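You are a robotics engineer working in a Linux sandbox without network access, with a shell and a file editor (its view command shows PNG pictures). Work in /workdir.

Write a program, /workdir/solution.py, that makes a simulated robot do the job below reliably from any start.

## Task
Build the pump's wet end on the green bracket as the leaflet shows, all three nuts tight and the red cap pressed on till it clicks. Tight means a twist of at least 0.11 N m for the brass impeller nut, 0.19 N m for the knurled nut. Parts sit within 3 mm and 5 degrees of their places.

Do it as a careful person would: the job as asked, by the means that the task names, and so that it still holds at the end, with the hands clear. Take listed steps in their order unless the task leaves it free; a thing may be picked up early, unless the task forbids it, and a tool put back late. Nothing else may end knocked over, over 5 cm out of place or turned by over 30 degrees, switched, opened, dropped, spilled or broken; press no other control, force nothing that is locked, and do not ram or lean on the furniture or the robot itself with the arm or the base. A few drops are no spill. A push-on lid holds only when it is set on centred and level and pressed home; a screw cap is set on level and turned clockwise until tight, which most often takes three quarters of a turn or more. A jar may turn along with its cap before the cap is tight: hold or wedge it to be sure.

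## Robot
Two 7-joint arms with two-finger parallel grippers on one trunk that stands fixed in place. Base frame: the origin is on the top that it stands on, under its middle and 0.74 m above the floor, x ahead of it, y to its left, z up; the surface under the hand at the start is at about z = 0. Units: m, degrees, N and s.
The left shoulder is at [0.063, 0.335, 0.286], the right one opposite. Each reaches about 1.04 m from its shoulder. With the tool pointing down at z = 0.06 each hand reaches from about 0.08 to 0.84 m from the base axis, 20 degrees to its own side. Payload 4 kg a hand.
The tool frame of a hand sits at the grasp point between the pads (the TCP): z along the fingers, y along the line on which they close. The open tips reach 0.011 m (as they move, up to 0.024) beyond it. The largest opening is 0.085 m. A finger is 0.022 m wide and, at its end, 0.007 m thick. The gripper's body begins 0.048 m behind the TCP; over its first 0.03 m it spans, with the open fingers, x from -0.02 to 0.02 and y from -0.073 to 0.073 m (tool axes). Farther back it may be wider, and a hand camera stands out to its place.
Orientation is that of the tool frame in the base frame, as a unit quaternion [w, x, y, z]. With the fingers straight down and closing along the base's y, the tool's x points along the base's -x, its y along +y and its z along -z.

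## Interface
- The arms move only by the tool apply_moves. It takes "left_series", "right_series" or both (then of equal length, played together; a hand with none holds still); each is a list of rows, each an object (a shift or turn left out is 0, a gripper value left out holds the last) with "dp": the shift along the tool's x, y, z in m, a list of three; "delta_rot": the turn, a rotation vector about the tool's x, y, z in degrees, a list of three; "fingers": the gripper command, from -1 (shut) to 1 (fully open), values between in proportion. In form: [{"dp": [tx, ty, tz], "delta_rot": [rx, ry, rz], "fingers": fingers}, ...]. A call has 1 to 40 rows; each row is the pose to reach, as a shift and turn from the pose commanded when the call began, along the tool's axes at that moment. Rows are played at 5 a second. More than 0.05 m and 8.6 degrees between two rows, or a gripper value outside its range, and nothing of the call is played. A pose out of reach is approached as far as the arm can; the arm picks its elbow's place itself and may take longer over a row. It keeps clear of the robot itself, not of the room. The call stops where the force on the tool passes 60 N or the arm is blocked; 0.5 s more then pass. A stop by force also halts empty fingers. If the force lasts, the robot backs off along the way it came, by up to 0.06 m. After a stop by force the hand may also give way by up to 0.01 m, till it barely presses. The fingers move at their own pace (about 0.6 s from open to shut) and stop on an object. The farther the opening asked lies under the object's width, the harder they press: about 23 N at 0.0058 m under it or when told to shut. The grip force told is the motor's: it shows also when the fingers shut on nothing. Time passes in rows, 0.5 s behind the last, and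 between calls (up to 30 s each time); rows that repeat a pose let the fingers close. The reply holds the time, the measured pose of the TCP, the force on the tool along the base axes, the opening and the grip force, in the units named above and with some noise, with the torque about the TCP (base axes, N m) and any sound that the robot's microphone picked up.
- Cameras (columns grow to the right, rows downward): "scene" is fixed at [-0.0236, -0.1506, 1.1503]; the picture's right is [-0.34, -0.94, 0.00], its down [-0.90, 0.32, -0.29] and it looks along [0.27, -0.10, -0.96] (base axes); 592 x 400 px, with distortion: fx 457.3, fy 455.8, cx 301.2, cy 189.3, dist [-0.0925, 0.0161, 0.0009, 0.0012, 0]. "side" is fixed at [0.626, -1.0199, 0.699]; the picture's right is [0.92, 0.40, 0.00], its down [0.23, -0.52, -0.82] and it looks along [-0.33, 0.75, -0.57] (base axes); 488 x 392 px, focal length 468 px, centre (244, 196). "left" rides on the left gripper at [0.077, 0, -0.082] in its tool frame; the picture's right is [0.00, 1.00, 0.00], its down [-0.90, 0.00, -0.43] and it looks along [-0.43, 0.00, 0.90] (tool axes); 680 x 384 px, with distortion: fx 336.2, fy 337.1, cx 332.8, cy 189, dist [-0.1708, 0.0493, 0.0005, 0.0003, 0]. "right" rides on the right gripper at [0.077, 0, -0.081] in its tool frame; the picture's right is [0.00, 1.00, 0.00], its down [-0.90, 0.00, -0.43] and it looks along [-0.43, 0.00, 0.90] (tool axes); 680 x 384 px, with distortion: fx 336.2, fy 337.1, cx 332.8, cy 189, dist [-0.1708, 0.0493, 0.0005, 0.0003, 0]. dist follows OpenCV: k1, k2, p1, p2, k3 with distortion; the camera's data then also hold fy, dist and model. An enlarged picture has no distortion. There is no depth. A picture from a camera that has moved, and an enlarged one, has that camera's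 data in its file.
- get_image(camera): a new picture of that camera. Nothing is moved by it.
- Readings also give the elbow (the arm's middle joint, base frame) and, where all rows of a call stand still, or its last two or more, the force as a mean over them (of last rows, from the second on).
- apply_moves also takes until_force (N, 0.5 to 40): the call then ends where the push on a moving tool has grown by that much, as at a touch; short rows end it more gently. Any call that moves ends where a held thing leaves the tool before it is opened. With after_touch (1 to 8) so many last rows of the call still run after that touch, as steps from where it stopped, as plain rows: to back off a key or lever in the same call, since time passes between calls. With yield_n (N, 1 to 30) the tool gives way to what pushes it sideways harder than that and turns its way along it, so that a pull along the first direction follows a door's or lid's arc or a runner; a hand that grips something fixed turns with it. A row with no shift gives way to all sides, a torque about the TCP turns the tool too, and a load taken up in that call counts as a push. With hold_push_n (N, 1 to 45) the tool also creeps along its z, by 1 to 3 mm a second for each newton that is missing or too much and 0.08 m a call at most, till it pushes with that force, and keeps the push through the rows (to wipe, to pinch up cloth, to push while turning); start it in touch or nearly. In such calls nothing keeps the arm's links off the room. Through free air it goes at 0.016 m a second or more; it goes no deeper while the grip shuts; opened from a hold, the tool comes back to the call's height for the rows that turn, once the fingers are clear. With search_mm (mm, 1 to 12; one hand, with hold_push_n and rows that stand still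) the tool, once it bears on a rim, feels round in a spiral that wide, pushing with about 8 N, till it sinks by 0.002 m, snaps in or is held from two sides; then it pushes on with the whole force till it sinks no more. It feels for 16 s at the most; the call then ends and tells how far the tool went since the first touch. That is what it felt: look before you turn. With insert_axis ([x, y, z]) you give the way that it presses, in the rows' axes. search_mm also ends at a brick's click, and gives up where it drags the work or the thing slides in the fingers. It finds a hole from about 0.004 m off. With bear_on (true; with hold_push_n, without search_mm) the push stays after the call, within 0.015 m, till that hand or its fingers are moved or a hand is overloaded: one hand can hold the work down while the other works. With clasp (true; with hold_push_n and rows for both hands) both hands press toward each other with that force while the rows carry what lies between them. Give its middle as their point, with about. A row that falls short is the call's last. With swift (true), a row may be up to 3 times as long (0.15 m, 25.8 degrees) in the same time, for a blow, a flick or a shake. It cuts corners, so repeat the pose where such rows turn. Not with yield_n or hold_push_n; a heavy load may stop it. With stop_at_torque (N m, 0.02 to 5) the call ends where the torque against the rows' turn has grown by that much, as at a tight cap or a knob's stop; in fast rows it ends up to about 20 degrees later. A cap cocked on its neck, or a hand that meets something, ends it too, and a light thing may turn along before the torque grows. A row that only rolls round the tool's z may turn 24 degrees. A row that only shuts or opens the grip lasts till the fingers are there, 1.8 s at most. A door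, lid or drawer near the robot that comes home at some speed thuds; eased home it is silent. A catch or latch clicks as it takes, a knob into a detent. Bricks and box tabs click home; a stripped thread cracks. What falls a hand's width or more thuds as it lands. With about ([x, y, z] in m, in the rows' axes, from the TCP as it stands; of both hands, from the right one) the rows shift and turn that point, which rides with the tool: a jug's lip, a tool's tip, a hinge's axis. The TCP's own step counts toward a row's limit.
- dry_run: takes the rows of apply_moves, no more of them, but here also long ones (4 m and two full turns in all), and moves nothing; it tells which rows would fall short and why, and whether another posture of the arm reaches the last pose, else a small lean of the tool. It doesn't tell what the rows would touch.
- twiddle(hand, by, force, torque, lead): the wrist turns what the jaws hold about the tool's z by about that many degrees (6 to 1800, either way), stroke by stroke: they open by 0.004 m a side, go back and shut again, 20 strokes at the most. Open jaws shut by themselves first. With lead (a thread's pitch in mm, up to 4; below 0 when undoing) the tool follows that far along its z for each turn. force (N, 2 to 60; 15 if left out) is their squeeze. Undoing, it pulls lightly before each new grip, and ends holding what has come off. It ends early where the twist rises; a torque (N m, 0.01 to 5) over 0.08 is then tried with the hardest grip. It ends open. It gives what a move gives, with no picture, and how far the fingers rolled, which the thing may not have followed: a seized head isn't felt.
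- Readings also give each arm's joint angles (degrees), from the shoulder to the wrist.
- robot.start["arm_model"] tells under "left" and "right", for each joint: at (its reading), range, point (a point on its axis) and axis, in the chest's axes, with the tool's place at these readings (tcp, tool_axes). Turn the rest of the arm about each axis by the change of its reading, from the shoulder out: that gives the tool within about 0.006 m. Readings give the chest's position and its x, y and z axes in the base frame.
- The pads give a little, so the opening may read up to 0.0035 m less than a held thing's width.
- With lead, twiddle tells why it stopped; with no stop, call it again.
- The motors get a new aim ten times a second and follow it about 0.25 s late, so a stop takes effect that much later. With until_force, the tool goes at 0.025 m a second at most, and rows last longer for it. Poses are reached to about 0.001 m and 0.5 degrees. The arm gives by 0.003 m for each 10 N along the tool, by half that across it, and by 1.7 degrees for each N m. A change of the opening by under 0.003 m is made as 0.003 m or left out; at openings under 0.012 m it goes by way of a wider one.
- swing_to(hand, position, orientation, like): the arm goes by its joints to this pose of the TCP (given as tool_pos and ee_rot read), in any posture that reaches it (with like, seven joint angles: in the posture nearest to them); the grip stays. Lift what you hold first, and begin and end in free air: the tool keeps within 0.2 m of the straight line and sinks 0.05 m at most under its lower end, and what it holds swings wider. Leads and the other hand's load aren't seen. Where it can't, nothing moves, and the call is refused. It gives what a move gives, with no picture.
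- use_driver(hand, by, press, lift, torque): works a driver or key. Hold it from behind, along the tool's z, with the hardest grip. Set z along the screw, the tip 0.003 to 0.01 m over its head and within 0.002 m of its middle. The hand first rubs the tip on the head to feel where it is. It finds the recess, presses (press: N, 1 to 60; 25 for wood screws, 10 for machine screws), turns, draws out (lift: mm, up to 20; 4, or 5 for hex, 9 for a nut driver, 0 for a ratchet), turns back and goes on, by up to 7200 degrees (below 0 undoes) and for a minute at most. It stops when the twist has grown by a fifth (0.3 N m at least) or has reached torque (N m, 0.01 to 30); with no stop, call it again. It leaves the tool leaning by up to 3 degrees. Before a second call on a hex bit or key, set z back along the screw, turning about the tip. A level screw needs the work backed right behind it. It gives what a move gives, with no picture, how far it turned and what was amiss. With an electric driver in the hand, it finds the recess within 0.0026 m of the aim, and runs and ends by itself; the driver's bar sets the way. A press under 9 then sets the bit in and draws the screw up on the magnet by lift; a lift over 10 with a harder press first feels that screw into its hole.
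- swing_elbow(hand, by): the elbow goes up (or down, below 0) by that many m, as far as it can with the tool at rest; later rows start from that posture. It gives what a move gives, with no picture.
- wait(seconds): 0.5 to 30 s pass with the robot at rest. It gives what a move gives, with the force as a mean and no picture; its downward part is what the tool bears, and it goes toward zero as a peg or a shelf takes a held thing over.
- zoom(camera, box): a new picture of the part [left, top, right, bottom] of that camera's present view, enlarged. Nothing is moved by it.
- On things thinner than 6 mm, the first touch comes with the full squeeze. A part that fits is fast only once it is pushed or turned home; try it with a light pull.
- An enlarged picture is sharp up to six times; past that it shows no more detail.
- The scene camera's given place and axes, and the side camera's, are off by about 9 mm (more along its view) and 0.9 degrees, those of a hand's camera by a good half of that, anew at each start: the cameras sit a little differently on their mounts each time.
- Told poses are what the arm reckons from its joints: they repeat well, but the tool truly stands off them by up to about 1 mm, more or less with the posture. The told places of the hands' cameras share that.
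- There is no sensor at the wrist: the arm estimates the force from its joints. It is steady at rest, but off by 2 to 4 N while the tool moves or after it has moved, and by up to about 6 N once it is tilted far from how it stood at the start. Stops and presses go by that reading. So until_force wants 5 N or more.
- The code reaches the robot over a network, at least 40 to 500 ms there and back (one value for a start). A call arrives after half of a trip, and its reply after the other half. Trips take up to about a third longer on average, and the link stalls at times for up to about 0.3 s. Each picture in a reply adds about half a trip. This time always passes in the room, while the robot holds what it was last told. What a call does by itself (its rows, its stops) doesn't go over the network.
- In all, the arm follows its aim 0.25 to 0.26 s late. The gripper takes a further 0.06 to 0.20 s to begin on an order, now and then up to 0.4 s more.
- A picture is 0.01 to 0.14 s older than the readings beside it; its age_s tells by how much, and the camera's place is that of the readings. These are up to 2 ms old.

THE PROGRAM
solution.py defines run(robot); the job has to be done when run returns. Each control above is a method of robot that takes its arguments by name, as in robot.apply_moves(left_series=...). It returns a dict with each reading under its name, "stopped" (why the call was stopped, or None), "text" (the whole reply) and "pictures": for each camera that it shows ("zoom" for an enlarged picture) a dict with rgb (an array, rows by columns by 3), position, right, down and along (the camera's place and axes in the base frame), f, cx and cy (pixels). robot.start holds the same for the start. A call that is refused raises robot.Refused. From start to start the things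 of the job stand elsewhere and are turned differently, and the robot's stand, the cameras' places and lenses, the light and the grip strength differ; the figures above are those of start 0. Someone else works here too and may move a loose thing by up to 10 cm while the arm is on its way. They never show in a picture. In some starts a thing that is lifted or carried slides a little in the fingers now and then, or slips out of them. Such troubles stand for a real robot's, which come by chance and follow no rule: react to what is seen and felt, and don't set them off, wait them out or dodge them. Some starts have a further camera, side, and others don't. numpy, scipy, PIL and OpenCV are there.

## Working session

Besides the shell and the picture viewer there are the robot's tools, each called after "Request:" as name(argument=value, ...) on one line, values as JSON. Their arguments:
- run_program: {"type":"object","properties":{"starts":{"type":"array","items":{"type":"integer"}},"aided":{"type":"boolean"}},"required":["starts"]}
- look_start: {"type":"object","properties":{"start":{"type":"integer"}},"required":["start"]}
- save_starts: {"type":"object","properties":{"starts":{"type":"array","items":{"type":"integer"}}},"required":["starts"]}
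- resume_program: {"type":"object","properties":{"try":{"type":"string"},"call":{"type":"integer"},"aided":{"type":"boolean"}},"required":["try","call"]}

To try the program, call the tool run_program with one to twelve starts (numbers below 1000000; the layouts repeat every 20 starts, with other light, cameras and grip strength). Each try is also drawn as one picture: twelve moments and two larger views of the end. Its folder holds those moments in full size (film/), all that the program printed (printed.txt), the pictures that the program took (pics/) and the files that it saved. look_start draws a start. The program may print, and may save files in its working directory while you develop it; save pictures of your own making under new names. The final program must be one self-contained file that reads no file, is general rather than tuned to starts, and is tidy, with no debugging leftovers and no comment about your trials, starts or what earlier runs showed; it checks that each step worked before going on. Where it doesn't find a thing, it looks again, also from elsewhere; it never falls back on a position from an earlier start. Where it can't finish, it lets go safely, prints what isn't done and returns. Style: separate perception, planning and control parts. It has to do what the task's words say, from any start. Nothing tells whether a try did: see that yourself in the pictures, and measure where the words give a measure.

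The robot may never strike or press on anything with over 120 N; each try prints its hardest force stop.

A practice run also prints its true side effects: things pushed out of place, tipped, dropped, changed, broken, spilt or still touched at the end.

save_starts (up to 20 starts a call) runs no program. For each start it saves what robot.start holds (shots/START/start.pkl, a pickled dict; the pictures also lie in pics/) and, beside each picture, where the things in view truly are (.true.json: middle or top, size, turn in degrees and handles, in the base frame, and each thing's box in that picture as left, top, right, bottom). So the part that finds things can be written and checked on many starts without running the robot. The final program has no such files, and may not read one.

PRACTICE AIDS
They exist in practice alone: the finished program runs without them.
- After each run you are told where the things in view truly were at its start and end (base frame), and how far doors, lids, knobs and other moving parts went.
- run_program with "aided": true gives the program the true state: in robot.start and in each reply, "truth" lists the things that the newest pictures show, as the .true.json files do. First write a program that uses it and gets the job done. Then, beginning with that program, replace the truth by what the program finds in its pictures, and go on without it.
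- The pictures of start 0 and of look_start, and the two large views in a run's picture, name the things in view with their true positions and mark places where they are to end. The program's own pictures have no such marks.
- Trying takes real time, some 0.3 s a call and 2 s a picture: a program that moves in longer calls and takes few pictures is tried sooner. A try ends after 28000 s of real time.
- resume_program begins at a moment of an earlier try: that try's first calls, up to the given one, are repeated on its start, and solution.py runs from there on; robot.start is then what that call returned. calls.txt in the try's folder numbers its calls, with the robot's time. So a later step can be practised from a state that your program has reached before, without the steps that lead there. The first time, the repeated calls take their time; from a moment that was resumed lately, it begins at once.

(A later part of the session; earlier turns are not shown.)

```bash
cd /workdir; ls; ls dev src runs; cat src/a_geometry.py
```

```text
dev
pics
runs
shots
solution.py
src
start0
tmp
dev:
base.py
cal1.py
cal2.py
cal2b.py
cal3.py
cal4.py
cal5.py
cal6.py
cam.py
edge.py
ov.py
p1.py
p2.py
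p3.py
p4.py
t1.py
t2.py
t3.py
truth.py

runs:
002_start14
003_start14
004_start14
005_start14
006_start14

src:
a_geometry.py
b_catalogue.py
c_vision.py
d_finding.py
"""Builds the pump's wet end on the green bracket, in the order that the leaflet gives.

The file has five parts: geometry, the catalogue of parts, perception, planning and control.
Lengths are in metres and angles in degrees, unless a name or a comment says otherwise.
"""
from dataclasses import dataclass, field

import cv2
import numpy as np
from scipy.optimize import least_squares
from scipy.spatial.transform import Rotation

MM = 0.001
UP = np.array([0.0, 0.0, 1.0])
SIDES = ("left", "right")


# ======================================================================================
# Geometry
# ======================================================================================

def wrap(angle, period=360.0):
    """The equivalent angle that is nearest to zero."""
    return (angle + period / 2) % period - period / 2


def heading(vector):
    return float(np.degrees(np.arctan2(vector[1], vector[0])))


def direction(angle):
    return np.array([np.cos(np.radians(angle)), np.sin(np.radians(angle)), 0.0])


def turn(rotvec):
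    """The matrix of a rotation vector in degrees."""
    return cv2.Rodrigues(np.radians(np.asarray(rotvec, float)))[0]


def rotvec_of(matrix):
    return Rotation.from_matrix(matrix).as_rotvec(degrees=True)


def nearest_rotation(matrix):
    u, _, vt = np.linalg.svd(np.asarray(matrix, float))
    return u @ vt


def length(vector):
    return float(np.linalg.norm(vector))


class Pose:
    """A frame: its origin p and its axes, the columns of R."""

    def __init__(self, p=(0.0, 0.0, 0.0), R=np.eye(3)):
        self.p, self.R = np.array(p, float), np.array(R, float)

    @staticmethod
    def upright(p, yaw=0.0):
        return Pose(p, turn(UP * yaw))

    @staticmethod
    def tool(p, yaw, lean=0.0):
        """A tool that points down, its camera behind it as seen along yaw, leaning about its closing line."""
        return Pose(p, turn(UP * yaw) @ turn([0, 180 + lean, 0]))

    def __matmul__(self, other):
        return Pose(self.p + self.R @ other.p, self.R @ other.R)

    def inverse(self):
        return Pose(-self.R.T @ self.p, self.R.T)

    def out(self, points):
        """Points of this frame, given in its parent."""
        return np.asarray(points, float) @ self.R.T + self.p

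    def into(self, points):
        """Points of the parent, given in this frame."""
        return (np.asarray(points, float) - self.p) @ self.R

    def shifted(self, by):
        return Pose(self.p + by, self.R)

    def at_height(self, z):
        return Pose([self.p[0], self.p[1], z], self.R)

    def nudged(self, step):
        """Moved by three shifts (mm) and three turns (degrees) along its own axes."""
        return self @ Pose(np.asarray(step[:3]) * MM, turn(step[3:6]))

    @property
    def yaw(self):
        return heading(self.R[:, 1]) - 90.0

    @property
    def tilt(self):
        return float(np.degrees(np.arccos(np.clip(self.R[2, 2], -1, 1))))


def box_points(low, high, spacing=np.inf):
    """A grid of points that fills a box; only its corners if no spacing is given."""
    axes = [np.linspace(a, b, max(2, int(np.ceil(abs(b - a) / spacing)) + 1)) for a, b in zip(low, high)]
    return np.stack(np.meshgrid(*axes), -1).reshape(-1, 3)


class Shape:
    """The edges that a thing shows to a camera and the upright tubes that make its body (given in mm)."""

    def __init__(self):
        self.points, self.tangents = np.zeros((0, 3)), np.zeros((0, 3))
        self.flanks, self.tubes = [], []

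    def _add(self, points, tangents):
        self.points = np.vstack([self.points, points * MM])
        self.tangents = np.vstack([self.tangents, tangents])
        return self

    def arc(self, r, z, start, end, at=(0, 0)):
        count = int(np.clip(r * 4, 24, 72) * (end - start) / 360)
        a = np.radians(start + (np.arange(count) + 0.5) * (end - start) / count)
        return self._add(np.c_[at[0] + r * np.cos(a), at[1] + r * np.sin(a), np.full(count, z)],
                         np.c_[-np.sin(a), np.cos(a), np.zeros(count)])

    def circle(self, r, z, at=(0, 0)):
        return self.arc(r, z, 0, 360, at)

    def line(self, a, b, count):
        a, b = np.array(a, float), np.array(b, float)
        share = (np.arange(count)[:, None] + 1) / (count + 1)
        return self._add(a + share * (b - a), np.tile((b - a) / length(b - a), (count, 1)))

    def hexagon(self, across_flats, z, count=6):
        """A regular hexagon with a corner on the x axis."""
        corners = [direction(60 * i) * across_flats / np.sqrt(3) + UP * z for i in range(7)]
        for a, b in zip(corners, corners[1:]):
            self.line(a, b, count)
        return self

    def flank(self, r, z0, z1, count, at=(0, 0)):
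        """The two outlines of an upright cylinder."""
        self.flanks.append((np.array(at) * MM, r * MM, np.linspace(z0, z1, count) * MM))
        return self

    def tube(self, inner, outer, z0, z1, at=(0, 0)):
        self.tubes.append(np.array([*at, inner, outer, z0, z1]) * MM)
        return self

    def plus(self, other, pose):
        """A new shape: this one with an upright other one at the given pose."""
        both = Shape()
        both.points = np.vstack([self.points, pose.out(other.points)])
        both.tangents = np.vstack([self.tangents, other.tangents @ pose.R.T])
        place = lambda at: pose.out([*at, 0])[:2]
        both.flanks = self.flanks + [(place(at), r, z + pose.p[2]) for at, r, z in other.flanks]
        both.tubes = self.tubes + [np.r_[place(t[:2]), t[2:4], t[4:] + pose.p[2]] for t in other.tubes]
        return both

    def hides(self, points, eye, margin=0.3 * MM):
        """Whether the body stands between each point and the eye."""
        ray = eye - points
        rise = np.where(np.abs(ray[:, 2]) < 1e-9, 1e-9, ray[:, 2])
        flat = ray[:, :2]
        hidden = np.zeros(len(points), bool)
        for x, y, inner, outer, z0, z1 in self.tubes:
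            span = np.clip([(z0 + margin - points[:, 2]) / rise, (z1 - margin - points[:, 2]) / rise], 0, 1)
            first, last = span.min(0), span.max(0)
            start = points[:, :2] - [x, y]
            closest = np.clip(-(start * flat).sum(1) / ((flat ** 2).sum(1) + 1e-12), first, last)
            near, at_first, at_last = (np.linalg.norm(start + flat * t[:, None], axis=1) for t in (closest, first, last))
            in_wall = np.maximum(at_first, at_last) > inner + margin if inner else True
            hidden |= (last > first) & (near < outer - margin) & in_wall
        return hidden

    def edges_seen_from(self, eye):
        points, tangents = [self.points], [self.tangents]
        for at, r, heights in self.flanks:
            toward = eye[:2] - at
            spread = np.degrees(np.arccos(min(1.0, r / max(length(toward), 1e-9))))
            for angle in (heading(toward) - spread, heading(toward) + spread):
                points.append(np.r_[at, 0] + direction(angle) * r + heights[:, None] * UP)
                tangents.append(np.tile(UP, (len(heights), 1)))
        points, tangents = np.vstack(points), np.vstack(tangents)
        seen = ~self.hides(points, eye)
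        return points[seen], tangents[seen]
```

```bash
cd /workdir; cat src/b_catalogue.py; cat src/c_vision.py
```

```text
# ======================================================================================
# Catalogue: the parts, the bracket and the gripper
# ======================================================================================

@dataclass(frozen=True, eq=False)
class Kind:
    """A kind of part. Its frame stands under its middle, at its foot."""
    name: str
    shape: Shape
    rings: tuple         # (radius, height) of the circles that give it away from afar
    face: tuple          # (radius, height) of a ring on its top that shows its colour
    colour: str
    radius: float
    height: float
    grip_width: float
    grip_level: float    # how far above its foot the finger tips end
    period: float = 0.0  # the turn after which it fits again; 0 if it is round


def metres(*values):
    return tuple(np.array(values) * MM)


STUD_OFFSET = 52 * MM
STUD_TOP = 130 * MM
SHAFT_TOP = 136 * MM


def cover_shape():
    shape = Shape().circle(12.7, 54).circle(17, 53.4).circle(30, 13.5).tube(12.7, 17, 0, 54).tube(12.7, 30, 0, 13.5)
    for sign in (1, -1):
        ear = (52 * sign, 0)
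        shape.circle(3.7, 16, ear).arc(11, 15.5, 90 - 90 * sign - 115, 90 - 90 * sign + 115, ear)
        shape.tube(3.7, 11, 6, 15.5, ear).tube(0, 9, 6, 14.5, (37 * sign, 0))
        for y in (9, -9):
            shape.line((30 * sign, y, 14.5), (45 * sign, y, 14.5), 6)
    return shape.flank(17, 20, 50, 6)


def brass_nut_shape():
    shape = Shape().hexagon(16, 12).hexagon(16, 0).circle(7.4, 14).tube(0, 8, 0, 12).tube(0, 7.4, 12, 14)
    for i in range(6):
        corner = direction(60 * i) * 16 / np.sqrt(3)
        shape.line(corner, corner + UP * 12, 4)
    return shape


def knurled_nut_shape():
    """The flat lands of its 24 teeth, on the top face, under the chamfer and at the lower end."""
    shape = Shape().tube(0, 11.6, 5, 17).tube(0, 12.3, 5, 16).tube(0, 7, 0, 5)
    for r, z in ((11.6, 17), (12.45, 16), (12.45, 5)):
        for tooth in range(0, 360, 15):
            shape.line(direction(tooth - 3.75) * r + UP * z, direction(tooth + 3.75) * r + UP * z, 2)
    return shape


def bracket_shape():
    """The bracket on its plate. Its x axis runs through the studs, and the brass outlet points along its -y."""
    shape = Shape().circle(39.3, 33.8).circle(46.3, 12.4).circle(23, 36).circle(3, 136).circle(4, 134.3)
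    shape.tube(0, 39.3, 12, 33.8).tube(0, 46.3, 9, 12.4).tube(0, 5.5, 34, 124).tube(0, 4, 124, 134.3)
    corners = [(89.3, 59.3, 9.4), (-89.3, 59.3, 9.4), (-89.3, -59.3, 9.4), (89.3, -59.3, 9.4)]
    for a, b in zip(corners, corners[1:] + corners[:1]):
        shape.line(a, b, 30)
    for stud in ((52, 0), (-52, 0)):
        shape.flank(3, 45, 126, 16, stud).circle(1.9, 130, stud).tube(0, 3, 30, 129, stud).tube(0, 12, 20, 32, stud)
    return shape.flank(4, 126, 134, 5).tube(0, 13, 10, 34, (0, -48))


BRACKET = Kind("bracket", bracket_shape(), metres((39.3, 33.8), (24, 35)), metres(32, 34), "green", 108 * MM, SHAFT_TOP,
               0, 0, 360)
CERAMIC = Kind("ceramic seal ring",
               Shape().circle(6.5, 8.9).circle(13, 8.7).circle(13, 5).circle(13.1, 0).tube(6.4, 13, 0, 8.9),
               metres((6.5, 8.9), (13, 8.7)), metres(9.8, 9), "white", 13 * MM, 9 * MM, 26 * MM, 1.5 * MM)
SPRING = Kind("spring seal",
              Shape().circle(6.3, 16.5).circle(12, 16.4).circle(11.9, 0).tube(6.3, 11.9, 0, 16.5),
              metres((6.3, 16.5), (12, 16.4)), metres(9.3, 16.5), "steel", 12 * MM, 16.5 * MM, 24 * MM, 2 * MM)
CHAMBER = Kind("seal chamber",
               Shape().circle(22.6, 26.8).circle(30, 23.7).circle(30, 0).circle(26, 24).flank(30, 3, 21, 5)
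               .tube(22.6, 30, 0, 23.7).tube(22.6, 25, 23, 26.8),
               metres((22.6, 26.8), (30, 23.7)), metres(28, 24), "steel", 30 * MM, 27 * MM, 60 * MM, 11 * MM)
IMPELLER = Kind("impeller",
                Shape().circle(9.5, 21.7).circle(21.9, 2).hexagon(10.6, 22).tube(5.3, 9.5, 0, 22),
                metres((9.5, 21.7), (21.9, 2)), metres(7.8, 22), "cream", 22 * MM, 22 * MM, 19 * MM, 11.5 * MM, 60)
DIFFUSER = Kind("diffuser ring",
                Shape().circle(30, 21.9).circle(22.6, 24.7).circle(11.7, 15.9).circle(30, 0).flank(30, 3, 19, 5)
                .tube(22.6, 30, 0, 21.9).tube(22.6, 25, 21, 24.7),
                metres((30, 21.9), (11.7, 15.9)), metres(28, 22), "black", 30 * MM, 25 * MM, 60 * MM, 7 * MM)
BRASS_NUT = Kind("brass nut", brass_nut_shape(),
                 metres((7.4, 14), (8.6, 10)), metres(4.5, 15.5), "brass", 9.2 * MM, 16.5 * MM, 16 * MM, 2 * MM, 60)
COVER = Kind("inlet cover", cover_shape(),
             metres((12.7, 54), (30, 13.5)), metres(15, 54), "green", 63 * MM, 54 * MM, 34 * MM, 30 * MM, 180)
KNURLED_NUT = Kind("knurled nut", knurled_nut_shape(),
                   metres((11.8, 16.5), (12.2, 5)), metres(7, 17), "steel", 12.5 * MM, 17 * MM, 24.8 * MM, 6 * MM, 15)
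CAP = Kind("red cap",
           Shape().circle(20.2, 14.3).circle(20.3, 0).flank(20.3, 2, 12, 4).tube(0, 20.2, 0, 14.3),
           metres((20.2, 14.3),), metres(12, 15), "red", 20.5 * MM, 15 * MM, 40.5 * MM, 3 * MM)

LOOSE_PARTS = {CERAMIC: 1, SPRING: 1, CHAMBER: 1, IMPELLER: 3, DIFFUSER: 2, BRASS_NUT: 1, COVER: 1, KNURLED_NUT: 2, CAP: 1}

# The leaflet's frame stands under its middle, with x along its foot and y toward its back.
LEAFLET_SIZE = np.array([0.42, 0.193, 0.265])
CARTON_HEIGHT = 0.13

FINGER_WIDTH = 22 * MM
WIDEST = 85 * MM
PALM_BEHIND_TCP = 48 * MM


def tip_reach(opening):
    """How far the finger tips stand beyond the TCP; they swing back as they open."""
    return float(np.interp(opening, metres(0, 12, 26, 42, 60, 72, 85), metres(24.2, 24.2, 23.7, 22.2, 18.9, 15.7, 11.2)))


def finger_boxes(opening):
    """The pads and their links, as boxes (low corner, high corner) in the tool frame."""
    tip, half, boxes = tip_reach(opening), opening / 2, []
    for x, y0, y1, z0, z1 in ((FINGER_WIDTH / 2, half, half + 8 * MM, tip - 38 * MM, tip),
                              (8 * MM, half + 8 * MM, half + 14 * MM, tip - 38 * MM, tip - 6 * MM),
                              (14 * MM, half, half + 22 * MM, tip - 52 * MM, tip - 32 * MM),
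                              (19 * MM, half, max(half + 30 * MM, 62 * MM), -PALM_BEHIND_TCP, tip - 44 * MM)):
        boxes += [((-x, sign * y0, z0), (x, sign * y1, z1)) for sign in (1, -1)]
    return boxes


# ======================================================================================
# Perception: pictures, and fitting shapes to their edges
# ======================================================================================

class Lens:
    """Maps points in a camera's frame to pixels."""

    def __init__(self, picture):
        self.focal = np.array([picture["f"], picture.get("fy", picture["f"])], float)
        self.centre = np.array([picture["cx"], picture["cy"]], float) - 0.5
        self.bend = np.array(picture.get("dist", np.zeros(5)), float)
        self.size = np.array(picture["rgb"].shape[1::-1])

    def pixels(self, points):
        depth = np.maximum(points[..., 2], 1e-3)
        x, y = np.clip(points[..., 0] / depth, -3, 3), np.clip(points[..., 1] / depth, -3, 3)
        if self.bend.any():
            k1, k2, p1, p2, k3 = self.bend
            r2 = np.minimum(x * x + y * y, 2.5)
            gain = 1 + r2 * (k1 + r2 * (k2 + r2 * k3))
            x, y = (x * gain + 2 * p1 * x * y + p2 * (r2 + 2 * x * x), y * gain + p1 * (r2 + 2 * y * y) + 2 * p2 * x * y)
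        return np.stack([x, y], -1) * self.focal + self.centre

    def holds(self, pixels, border=2):
        return ((pixels >= border) & (pixels <= self.size - 1 - border)).all(-1)


def told_camera(picture):
    return Pose(picture["position"], nearest_rotation(np.c_[picture["right"], picture["down"], picture["along"]]))


def sample(image, pixels):
    """The image's values at any array of pixel positions."""
    flat = pixels.reshape(-1, 2).astype(np.float32)
    count, width = len(flat), 1024
    flat = np.vstack([flat, np.zeros((width - count % width, 2), np.float32)]).reshape(-1, width, 2)
    values = cv2.remap(image, flat, None, cv2.INTER_LINEAR, borderMode=cv2.BORDER_REPLICATE)
    return values.reshape(-1, *image.shape[2:])[:count].reshape(*pixels.shape[:-1], *image.shape[2:])


def edge_field(tone, floor):
    """Per pixel, the direction of its edge as a doubled angle, of length 1 where the contrast is well over floor."""
    gx, gy = (cv2.Sobel(tone, cv2.CV_32F, *order, ksize=3, scale=1 / 8) for order in ((1, 0), (0, 1)))
    xx, xy, yy = (gx * gx).sum(-1), (gx * gy).sum(-1), (gy * gy).sum(-1)
    return np.dstack([xx - yy, 2 * xy]) / (xx + yy + floor ** 2)[..., None]


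class View:
    """A picture with the pose of its camera, the pose of the tool that carried it, and what hides the scene."""

    def __init__(self, picture, camera, tool=None):
        self.rgb, self.lens, self.camera, self.tool = picture["rgb"], Lens(picture), camera, tool
        self.clear = np.ones(self.rgb.shape[:2], np.uint8)
        self._tones, self._fields = {}, {}

    def pixels(self, points):
        return self.lens.pixels(self.camera.into(points))

    def scale(self, point):
        """Pixels to the metre at that point."""
        return self.lens.focal[0] / max(self.camera.into(point)[2], 1e-3)

    def cover(self, points):
        """Marks the picture as blocked inside the outline of these points."""
        ahead = points[self.camera.into(points)[:, 2] > 0.01]
        if len(ahead) >= 3:
            outline = cv2.convexHull(np.clip(self.pixels(ahead), -20000, 20000).astype(np.int32))
            cv2.fillConvexPoly(self.clear, outline, 0)

    def shows(self, pixels):
        return self.lens.holds(pixels) & (sample(self.clear, pixels) > 0)

    def colours(self, points):
        """The colours of those of the points that are in sight."""
        pixels = self.pixels(points)
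        return sample(self.rgb, pixels)[self.shows(pixels)].astype(float)

    def tone(self, blur=1.0):
        """The smoothed picture, its shadows lifted so that edges count alike in light and dark."""
        if blur not in self._tones:
            self._tones[blur] = cv2.GaussianBlur(16 * np.sqrt(self.rgb.astype(np.float32) + 4), (0, 0), blur)
        return self._tones[blur]

    def field(self, blur=1.0):
        if blur not in self._fields:
            self._fields[blur] = edge_field(self.tone(blur), 3.5 / blur)
        return self._fields[blur]

    def edges(self, shape, pose):
        """The shape's edge points that are in sight: in its own frame, as pixels, and their normals in the picture."""
        points, tangents = shape.edges_seen_from(pose.into(self.camera.p))
        pixels = self.pixels(pose.out(points))
        along = self.pixels(pose.out(points + tangents * 0.1 * MM)) - pixels
        along /= np.linalg.norm(along, axis=1, keepdims=True) + 1e-12
        seen = self.shows(pixels)
        return points[seen], pixels[seen], (along[:, ::-1] * [-1, 1])[seen]

    def agreement(self, pixels, normals, blur=1.0):
        """From 0 to 1: how clearly an edge with each normal runs through each pixel."""
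        doubled = np.stack([normals[:, 0] ** 2 - normals[:, 1] ** 2, 2 * normals[:, 0] * normals[:, 1]], -1)
        return np.clip((sample(self.field(blur), pixels) * doubled).sum(-1), 0, 1) ** 3

    def nearest_edges(self, pixels, normals, reach):
        """How far along each normal the likeliest edge lies (pixels), and a weight for it."""
        steps = np.arange(-np.ceil(reach) - 1.5, np.ceil(reach) + 1.6, 0.5)
        track = pixels[:, None] + normals[:, None] * steps[:, None]
        sideways = (normals[:, ::-1] * [-1, 1])[:, None]
        profile = sum(sample(self.tone(), track + sideways * k) for k in (-1.5, 0, 1.5)) / 3
        slope, steps = np.linalg.norm(profile[:, 2:] - profile[:, :-2], axis=-1), steps[1:-1]
        peak = (slope[:, 1:-1] >= slope[:, :-2]) & (slope[:, 1:-1] > slope[:, 2:])
        worth = peak * slope[:, 1:-1] / (slope[:, 1:-1] + 8) * np.exp(-(steps[1:-1] / reach) ** 2)
        rows, best = np.arange(len(pixels)), worth.argmax(1) + 1
        before, top, after = (slope[rows, best + k] for k in (-1, 0, 1))
        offset = steps[best] + 0.25 * np.clip((before - after) / np.minimum(before - 2 * top + after, -1e-6), -1, 1)
        return offset, (worth.max(1) > 0) * self.agreement(pixels + normals * offset[:, None], normals)


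def match_score(views, shape, pose):
    """From 0 to 1: the share of the shape's edges in sight that the pictures bear out."""
    scores = []
    for view in views:
        _, pixels, normals = view.edges(shape, pose)
        slack = max(0.6, 0.2 * MM * view.scale(pose.p))
        scores.append(np.max([view.agreement(pixels + normals * k * slack, normals) for k in (-1, 0, 1)], axis=0))
    scores = np.concatenate(scores)
    return float(scores.sum() / max(len(scores), 0.3 * len(shape.points) * len(views)))


def best_of(views, shape, pose, shifts, turns=(0.0,), grain=0.5 * MM):
    """The pose that fits best among the given shifts (parent frame) and turns about the shape's own axis."""
    best, best_score = pose, -1.0
    for angle in turns:
        turned, scores = pose.nudged([0, 0, 0, 0, 0, angle]), np.zeros(len(shifts))
        for view in views:
            points, _, normals = view.edges(shape, turned)
            if len(points):
                blur = max(1.0, round(0.6 * grain * view.scale(pose.p)))
                pixels = view.pixels(turned.out(points) + shifts[:, None])
                scores += (view.agreement(pixels, normals, blur) * view.shows(pixels)).mean(1)
        if scores.max() > best_score:
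            best, best_score = turned.shifted(shifts[scores.argmax()]), scores.max()
    return best


def shift_grid(span, step, axes=np.eye(3)[:2]):
    """Shifts of up to span along the two axes."""
    ticks = np.arange(-round(span / step), round(span / step) + 1) * step
    return np.stack(np.meshgrid(ticks, ticks), -1).reshape(-1, 2) @ axes


def refine(views, shape, pose, slack, reaches=(1.2, 0.6, 0.4)):
    """Draws the shape onto the nearest edges, looking as far as each reach (mm) in turn.

    slack says how far each of the pose's three shifts (mm) and turns (degrees) may be off; 0 holds one fixed.
    """
    slack = np.array(slack, float)
    free, step = np.flatnonzero(slack), np.zeros(6)
    for reach in reaches:
        pairs = []
        for view in views:
            points, pixels, normals = view.edges(shape, pose.nudged(step))
            if len(points):
                scale = view.scale(pose.p) * MM
                offset, weight = view.nearest_edges(pixels, normals, max(1.5, reach * scale))
                spread = max(0.5, scale * max(0.12, reach / 4))
                pairs.append((view, points, pixels + normals * offset[:, None], normals / spread, weight))
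        if not pairs:
            break

        def misses(step):
            moved = pose.nudged(step)
            return np.concatenate([((v.pixels(moved.out(p)) - goal) * n).sum(1) for v, p, goal, n, _ in pairs])

        weights, miss = np.concatenate([pair[-1] for pair in pairs]), misses(step)
        slopes = np.stack([(misses(step + 0.01 * np.eye(6)[i]) - miss) / 0.01 for i in free], 1)
        change = np.zeros(len(free))
        for _ in range(8):
            trust = 0.25 * weights / (1 + (miss + slopes @ change) ** 2)
            normal = slopes.T @ (slopes * trust[:, None]) + np.diag(slack[free] ** -2)
            change = -np.linalg.solve(normal, slopes.T @ (trust * miss) + step[free] / slack[free] ** 2)
        step[free] += change
    return pose.nudged(step)
```

```bash
cd /workdir; cat src/d_finding.py; cat dev/base.py; cat dev/ov.py; cat dev/truth.py; cat dev/t3.py
```

```text
# ======================================================================================
# Perception: finding the bracket, the parts and the furniture
# ======================================================================================

@dataclass(eq=False)
class Thing:
    kind: Kind
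    pose: Pose
    score: float = 0.0


def has_colour(colours, name):
    """Which of the RGB values pass for the named colour, whatever the light."""
    r, g, b = np.moveaxis(np.asarray(colours, float) + 2, -1, 0)
    high, low = np.maximum(np.maximum(r, g), b), np.minimum(np.minimum(r, g), b)
    return {"green": lambda: (g > 1.13 * r) & (g > 0.95 * b) & (b > r),
            "red": lambda: (r > 1.35 * g) & (r > 1.35 * b) & (g < 1.3 * b),
            "brass": lambda: (r > 1.35 * b) & (g > 1.2 * b) & (r > 0.98 * g),
            "brown": lambda: (r > 1.45 * b) & (g > 1.15 * b) & (r > 1.17 * g) & (r < 1.65 * g) & (r > 35),
            "cream": lambda: (low > 105) & (high < 1.6 * low),
            "white": lambda: (low > 125) & (high < 1.3 * low),
            "black": lambda: (high < 125) & (high < 1.4 * low),
            "steel": lambda: high < 1.35 * low}[name]()


def ring_points(radius, height, count=24):
    return np.array([direction(360 * i / count) * radius + UP * height for i in range(count)])


def colour_share(view, kind, pose):
    colours = view.colours(pose.out(ring_points(*kind.face)))
    return float(has_colour(colours, kind.colour).mean()) if len(colours) >= 6 else 0.0


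class TopView:
    """A picture laid out on a level plane, in which level circles are round and can be searched for."""
    HEIGHT = 16 * MM

    def __init__(self, view, spread=1.15):
        self.view, self.eye = view, view.camera.p
        far = spread * self.eye[2]
        ground = np.r_[self.eye[:2], self.HEIGHT] + shift_grid(far, far / 40)
        ground = ground[view.lens.holds(view.pixels(ground))]
        self.empty = len(ground) < 4
        if self.empty:
            return
        self.step = max(0.7 * MM, 0.9 / view.scale(ground.mean(0)))
        self.origin = ground[:, :2].min(0) - far / 40
        xs, ys = (np.arange(a, b, self.step) for a, b in zip(self.origin, ground[:, :2].max(0) + far / 40))
        pixels = view.pixels(np.stack(np.meshgrid(xs, ys, [self.HEIGHT]), -1)[:, :, 0])
        shown = cv2.erode(view.shows(pixels).astype(np.uint8), np.ones((3, 3), np.uint8))
        self.field = edge_field(sample(view.tone(0.8), pixels), 3.5) * shown[..., None]

    def ring_scores(self, radius, height):
        """For each cell, how well a circle over it, at that height, is borne out."""
        grow = (self.eye[2] - self.HEIGHT) / (self.eye[2] - height)
        cells = radius * grow / self.step
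        y, x = np.mgrid[-int(cells) - 2:int(cells) + 3, -int(cells) - 2:int(cells) + 3]
        band, angle = np.clip(1.2 - np.abs(np.hypot(x, y) - cells), 0, 1), 2 * np.arctan2(y, x)
        scores = sum(cv2.filter2D(self.field[..., i], -1, band * wave / band.sum(), borderType=cv2.BORDER_CONSTANT)
                     for i, wave in enumerate((np.cos(angle), np.sin(angle))))
        shift = (self.eye[:2] - self.origin) / self.step * (1 - grow)
        return cv2.warpAffine(scores, np.c_[np.eye(2) * grow, shift], scores.shape[::-1],
                              flags=cv2.INTER_LINEAR | cv2.WARP_INVERSE_MAP)

    def candidates(self, kind, least=0.3, most=5):
        """Where a part of this kind may stand, going by its circles and its colour."""
        if self.empty:
            return []
        scores = np.mean([self.ring_scores(*ring) for ring in kind.rings], axis=0)
        window = np.ones((int(kind.rings[0][0] / self.step) * 2 + 1,) * 2, np.uint8)
        rows, columns = np.nonzero((scores > least) & (scores >= cv2.dilate(scores, window)))
        things = [Thing(kind, Pose([*(self.origin + self.step * np.array([c, r])), 0]), float(scores[r, c]))
                  for r, c in zip(rows, columns)]
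        things = sorted(things, key=lambda thing: -thing.score)[:40]
        return [thing for thing in things if colour_share(self.view, kind, thing.pose) > 0.5][:most]


def fit_standing(views, kind, near, span=3 * MM):
    """The part, standing upright within span of a pose, as the pictures show it."""
    grain = max(0.4 * MM, span / 12, 0.7 / views[0].scale(near.p))
    pose = best_of(views, kind.shape, near, shift_grid(span, grain), grain=grain)
    if kind.period:
        turns = np.arange(0, kind.period, min(4.0, kind.period / 6))
        pose = best_of(views, kind.shape, pose, shift_grid(3 * grain, grain), turns, grain)
    pose = refine(views, kind.shape, pose, [2, 2, 0.7, 0, 0, 4 if kind.period else 0])
    return Thing(kind, pose, match_score(views, kind.shape, pose))


def fit_bracket(view, near):
    """The bracket near a place, or None. The brass outlet tells its front from its back."""
    grain = max(1.5 * MM, 1 / view.scale(near.p))
    pose = best_of([view], BRACKET.shape, near, shift_grid(2 * grain, grain), np.arange(0, 180, 2.0), 2 * grain)
    pose = refine([view], BRACKET.shape, pose, [5, 5, 10, 1, 1, 3], (4, 2, 1))
    pose = Pose.upright(pose.p * [1, 1, 0] + (view.camera.p - pose.p) * [1, 1, 0] * pose.p[2] / -view.camera.p[2], pose.yaw)
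    outlet = box_points((-0.008, -0.056, 0.03), (0.008, -0.044, 0.03), 0.004)
    choices = [pose, pose.nudged([0, 0, 0, 0, 0, 180])]
    brass = [has_colour(view.colours(choice.out(outlet)), "brass").sum() / len(outlet) for choice in choices]
    if max(brass) < 0.25 + min(brass):
        return None
    pose = choices[int(np.argmax(brass))]
    fitted = refine([view], BRACKET.shape, pose, [5, 5, 10, 1, 1, 3], (2, 1))
    return Thing(BRACKET, pose, match_score([view], BRACKET.shape, fitted))


def fit_leaflet(views, near, span, turns):
    """The leaflet near a pose, by its outline, which is brighter inside than outside; with a score from 0 to 1."""
    half, depth, top = LEAFLET_SIZE * [0.5, 0.5, 1]
    slope = np.array([0, 2 * depth, top]) / np.hypot(2 * depth, top)
    rim, inward = [], []
    for share in np.linspace(0.03, 0.97, 20):
        x, rise = half * (2 * share - 1), np.array([0, depth * (2 * share - 1), top * share])
        rim += [[x, -depth, 0], [x, depth, top], rise - [half, 0, 0], rise + [half, 0, 0]]
        inward += [slope, -slope, [1, 0, 0], [-1, 0, 0]]
    rim, inward = np.array(rim), np.array(inward) * 0.005
    step = max(0.003, span / 30)
    shifts, best, best_score = shift_grid(span, step, near.R.T[:2]), near, -1.0
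    shifts = shifts[np.abs(shifts @ near.R[:, 1]) <= max(span / 2, 0.03)]
    greys = [view.tone().mean(-1) for view in views]
    for angle in turns:
        pose, total, count = near.nudged([0, 0, 0, 0, 0, angle]), 0.0, 0.0
        for view, grey in zip(views, greys):
            inside, outside = (view.pixels(pose.out(rim + sign * inward) + shifts[:, None]) for sign in (1, -1))
            shown = view.shows(inside) & view.shows(outside)
            total = total + (np.tanh((sample(grey, inside) - sample(grey, outside)) / 30) * shown).sum(1)
            count = count + shown.sum(1)
        scores = total / np.maximum(count, len(rim) / 2)
        if scores.max() > best_score:
            best, best_score = pose.shifted(shifts[scores.argmax()]), float(scores.max())
    return best, best_score


def carton_cells(views, step=0.015):
    """Cells of the bench (x, y) that are brown in all pictures that show them."""
    cells = np.array([0.35, 0, 0.04]) + shift_grid(0.8, step)
    brown, other = np.zeros(len(cells), int), np.zeros(len(cells), int)
    for view in views:
        mask = has_colour(cv2.blur(view.rgb, (3, 3)), "brown").astype(np.uint8)
        mask = cv2.morphologyEx(mask, cv2.MORPH_OPEN, np.ones((9, 9), np.uint8))
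        mask = cv2.morphologyEx(mask, cv2.MORPH_CLOSE, np.ones((15, 15), np.uint8))
        filled = np.zeros_like(mask)
        for outline in cv2.findContours(mask, cv2.RETR_EXTERNAL, cv2.CHAIN_APPROX_SIMPLE)[0]:
            if cv2.contourArea(outline) > 900:
                cv2.fillConvexPoly(filled, cv2.convexHull(outline), 1)
        pixels = view.pixels(cells)
        shown, hit = view.shows(pixels), sample(filled, pixels) > 0
        brown += shown & hit
        other += shown & ~hit
    return cells[(brown > 0) & (brown >= other), :2]


def solve_mount(sightings, bracket):
    """How a hand's camera truly sits, and where that hand finds the bracket.

    Each sighting is the camera's told pose and the bracket's pose in the camera's frame.
    """
    marks = box_points((-0.05, -0.04, 0.02), (0.05, 0.04, 0.12))

    def unpack(x):
        return Pose().nudged(x[:6]), bracket.nudged([*x[6:9], 0, 0, x[9]])

    def misses(x):
        mount, place = unpack(x)
        gaps = [((told @ mount @ seen).out(marks) - place.out(marks)).ravel() / MM for told, seen in sightings]
        return np.concatenate(gaps + [x[:3] / 10, x[3:6] / 1.5, [place.p[2] / (0.5 * MM)]])

    answer = least_squares(misses, np.zeros(10))
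    return *unpack(answer.x), float(np.sqrt(np.mean(answer.fun ** 2))) * MM


import numpy as np, cv2, pickle, time
from scipy.spatial.transform import Rotation as Rot
def down(yaw,tilt=0.0):
    return Rot.from_euler('z',yaw,degrees=True).as_matrix()@np.diag([-1.,1,-1])@Rot.from_euler('y',tilt,degrees=True).as_matrix()
class Bot:
    def __init__(s,robot):
        s.robot=robot; s.r=robot.start; s.log=[]; s.n=0
    def call(s,name,**k):
        t=time.time()
        r=getattr(s.robot,name)(**k); s.n+=1
        if 'left_tool_pos' in r: s.r=r
        s.dt=time.time()-t
        return r
    def pose(s,h):
        q=s.r[h+'_ee_rot']
        return np.array(s.r[h+'_tool_pos'],float),Rot.from_quat([q[1],q[2],q[3],q[0]]).as_matrix()
    def yaw(s,h):
        R=s.pose(h)[1]; return np.degrees(np.arctan2(-R[1,0],-R[0,0]))
    def move(s,h,p=None,R=None,fingers=None,step=0.045,astep=8,hold=0,turn=None,**k):
        p0,R0=s.pose(h)
        p=p0 if p is None else np.array(p,float); R=R0 if R is None else R
        dp=R0.T@(p-p0); rv=Rot.from_matrix(R0.T@R).as_rotvec(degrees=True)
        n=max(1,int(np.ceil(max(np.linalg.norm(dp)/step,np.linalg.norm(rv)/astep))))
        rows=[{'dp':(dp*i/n).tolist(),'delta_rot':(rv*i/n).tolist()} for i in range(1,n+1)]
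        rows+= [dict(rows[-1]) for _ in range(hold)]
        if fingers is not None:
            for r in rows: r['fingers']=fingers
        return s.call('apply_moves',**{h+'_series':rows[:40]},**k)
    def proj(s,h,P):
        p,R=s.pose(h); c=p+R@np.array([0.077,0,-0.082])
        M=np.array([[0,1,0],[-.902,0,-.431],[-.431,0,.902]])@R.T
        q=M@(np.array(P)-c); x,y=q[0]/q[2],q[1]/q[2]; r2=x*x+y*y; d=1-0.1708*r2+0.0493*r2*r2
        return 332.8+336.2*x*d,189+337.1*y*d,q[2]
    def zoom_at(s,h,P,half,tag=''):
        u,v,z=s.proj(h,P); a=336*half/z
        b=[int(max(0,u-a*1.77)),int(max(0,v-a)),int(min(680,u+a*1.77)),int(min(384,v+a))]
        r=s.call('zoom',camera=h,box=b)
        s.log.append((tag,h,s.pose(h),r['pictures']['zoom']))
        return r
    def pic(s,h,tag=''):
        r=s.call('get_image',camera=h)
        s.log.append((tag,h,s.pose(h),r['pictures'][h]))
        return r
    def save(s): pickle.dump(s.log,open('log.pkl','wb'))
    def short(s,h):
        r=s.r; return f"t={r['time']} {r.get('stopped')} p={r[h+'_tool_pos']} yaw={s.yaw(h):.1f} F={r[h+'_force']} T={r[h+'_ft_torque']} w={r[h+'_grip_width']} gf={r[h+'_grip_force']} q={r[h+'_joint angles']}"
class Kin:
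    def __init__(s,start,h):
        m=start['arm_model'][h]; c=np.array(start['chest position'])
        s.at=np.array(m['at']); s.pt=np.array(m['point'])+c; s.ax=np.array(m['axis']); s.ax/=np.linalg.norm(s.ax,axis=1)[:,None]
        s.tcp=np.array(m['tcp'])+c; s.R=np.array(m['tool_axes']).T; s.rng=np.array(m['range']); s.h=h
    def fk(s,q):
        R=np.eye(3); t=np.zeros(3); P=[];A=[]
        for i in range(7):
            P.append(R@s.pt[i]+t); A.append(R@s.ax[i])
            Ri=Rot.from_rotvec(s.ax[i]*np.radians(q[i]-s.at[i])).as_matrix()
            t=t+R@(s.pt[i]-Ri@s.pt[i]); R=R@Ri
        return R@s.tcp+t,R@s.R,np.array(P),np.array(A)
    def ik(s,p,R):
        d=np.array(p[:2])-s.pt[0,:2]; az=np.degrees(np.arctan2(d[1],d[0])); yaw=np.degrees(np.arctan2(-R[1,0],-R[0,0]))
        rel=(yaw-az)%360; sg=s.ax[0,2]
        q=np.array([sg*az,20,0,100,0,60,sg*(rel-180)],float)
        for it in range(40):
            p1,R1,P,A=s.fk(q)
            e=np.r_[p-p1,Rot.from_matrix(R@R1.T).as_rotvec()]
            J=np.vstack([np.cross(A,p1-P).T,A.T])[:,[0,1,3,4,5,6]]
            dq=np.linalg.solve(J.T@J+1e-5*np.eye(6),J.T@e); dq*=min(1,0.4/max(1e-9,abs(dq).max()))
            q[[0,1,3,4,5,6]]+=np.degrees(dq)
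            if abs(e).max()<1e-5: break
        q[6]=(q[6]+180)%360-180
        return q,abs(e).max()
def quat(R):
    x,y,z,w=Rot.from_matrix(R).as_quat(); return [w,x,y,z]
def swing(b,h,p,R):
    k=Kin(b.robot.start,h); q,e=k.ik(np.array(p,float),R)
    r=b.call('swing_to',hand=h,position=[float(x) for x in p],orientation=[float(x) for x in quat(R)],like=q.tolist())
    return q
import glob,pickle,sys
src=''.join(open(f).read() for f in sorted(glob.glob('/workdir/src/[a-z]_*.py')))
exec(compile(src,'solution','exec'))
np.set_printoptions(legacy='1.25',suppress=True,precision=2,linewidth=170)
def overlay(view,shape,pose,im=None,col=(0,0,255),mask=True):
    if im is None:
        im=view.rgb[:,:,::-1].copy()
        if mask:
            cs,_=cv2.findContours(1-view.clear,cv2.RETR_LIST,cv2.CHAIN_APPROX_SIMPLE); cv2.drawContours(im,cs,-1,(255,128,0),1)
    if shape is not None:
        _,px,n=view.edges(shape,pose)
        for p in px: cv2.circle(im,(int(p[0]*16),int(p[1]*16)),14,col,-1,cv2.LINE_AA,4)
    return im
def sheet(I,name='tmp/a.png',cols=3,size=(680,384),crop=None):
    I=[cv2.resize(i,size,interpolation=cv2.INTER_AREA) if i.shape[1::-1]!=size else i for i in I]
    if crop: I=[i[:,crop[0]:crop[1]] for i in I]
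    while len(I)%cols: I.append(np.zeros_like(I[0]))
    cv2.imwrite('/workdir/'+name,np.vstack([np.hstack(I[i:i+cols]) for i in range(0,len(I),cols)]))
import json,glob,numpy as np
def truth(s):
    T={}
    for f in glob.glob(f'/workdir/shots/{s}/pics/*.true.json'):
        for t in json.load(open(f))['things']:
            T[(t['name'],tuple(t['centre']))]=t
    return [t for k,t in sorted(T.items())]
exec(open('/workdir/dev/ov.py').read())
from truth import truth
import time
for s in range(20):
    d=pickle.load(open(f'shots/{s}/start.pkl','rb')); t=time.time()
    vs={c:View(p,told_camera(p)) for c,p in d['pictures'].items() if c!='side'}
    for h in SIDES:
        q=d[h+'_ee_rot']; T=Pose(d[h+'_tool_pos'],Rotation.from_quat([*q[1:],q[0]]).as_matrix())
        for lo,hi in finger_boxes(0.085): vs[h].cover(T.out(box_points(lo,hi)))
    B=[]
    for c,v in vs.items():
        for k in TopView(v).candidates(BRACKET,0.2,3):
            b=fit_bracket(v,k.pose)
            if b: B.append((b.score,c,b,k.score))
    B.sort(key=lambda x:-x[0])
    print(s,[(c,round(k,2),round(sc,2),b.pose.p[:2]*1e3,round(wrap(b.pose.yaw))) for sc,c,b,k in B])
    if not B: continue
    b=B[0][2]; L=[x for x in truth(s) if x['name']=='leaflet'][0]; Lp=Pose.upright([*L['centre'][:2],0],L['yaw'])
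    p,sc=fit_leaflet(list(vs.values()),b.pose.nudged([0,300,0,0,0,0]),0.15,np.arange(-12,13,3))
    p,sc=fit_leaflet(list(vs.values()),p,0.02,np.arange(-3,4,1))
    print('     rel',b.pose.into(Lp.p)[:2]*1e3,round(wrap(Lp.yaw-b.pose.yaw)),'err',Lp.into(p.p)[:2]*1e3,round(wrap(p.yaw-Lp.yaw)),round(sc,2),round(time.time()-t,1))
```

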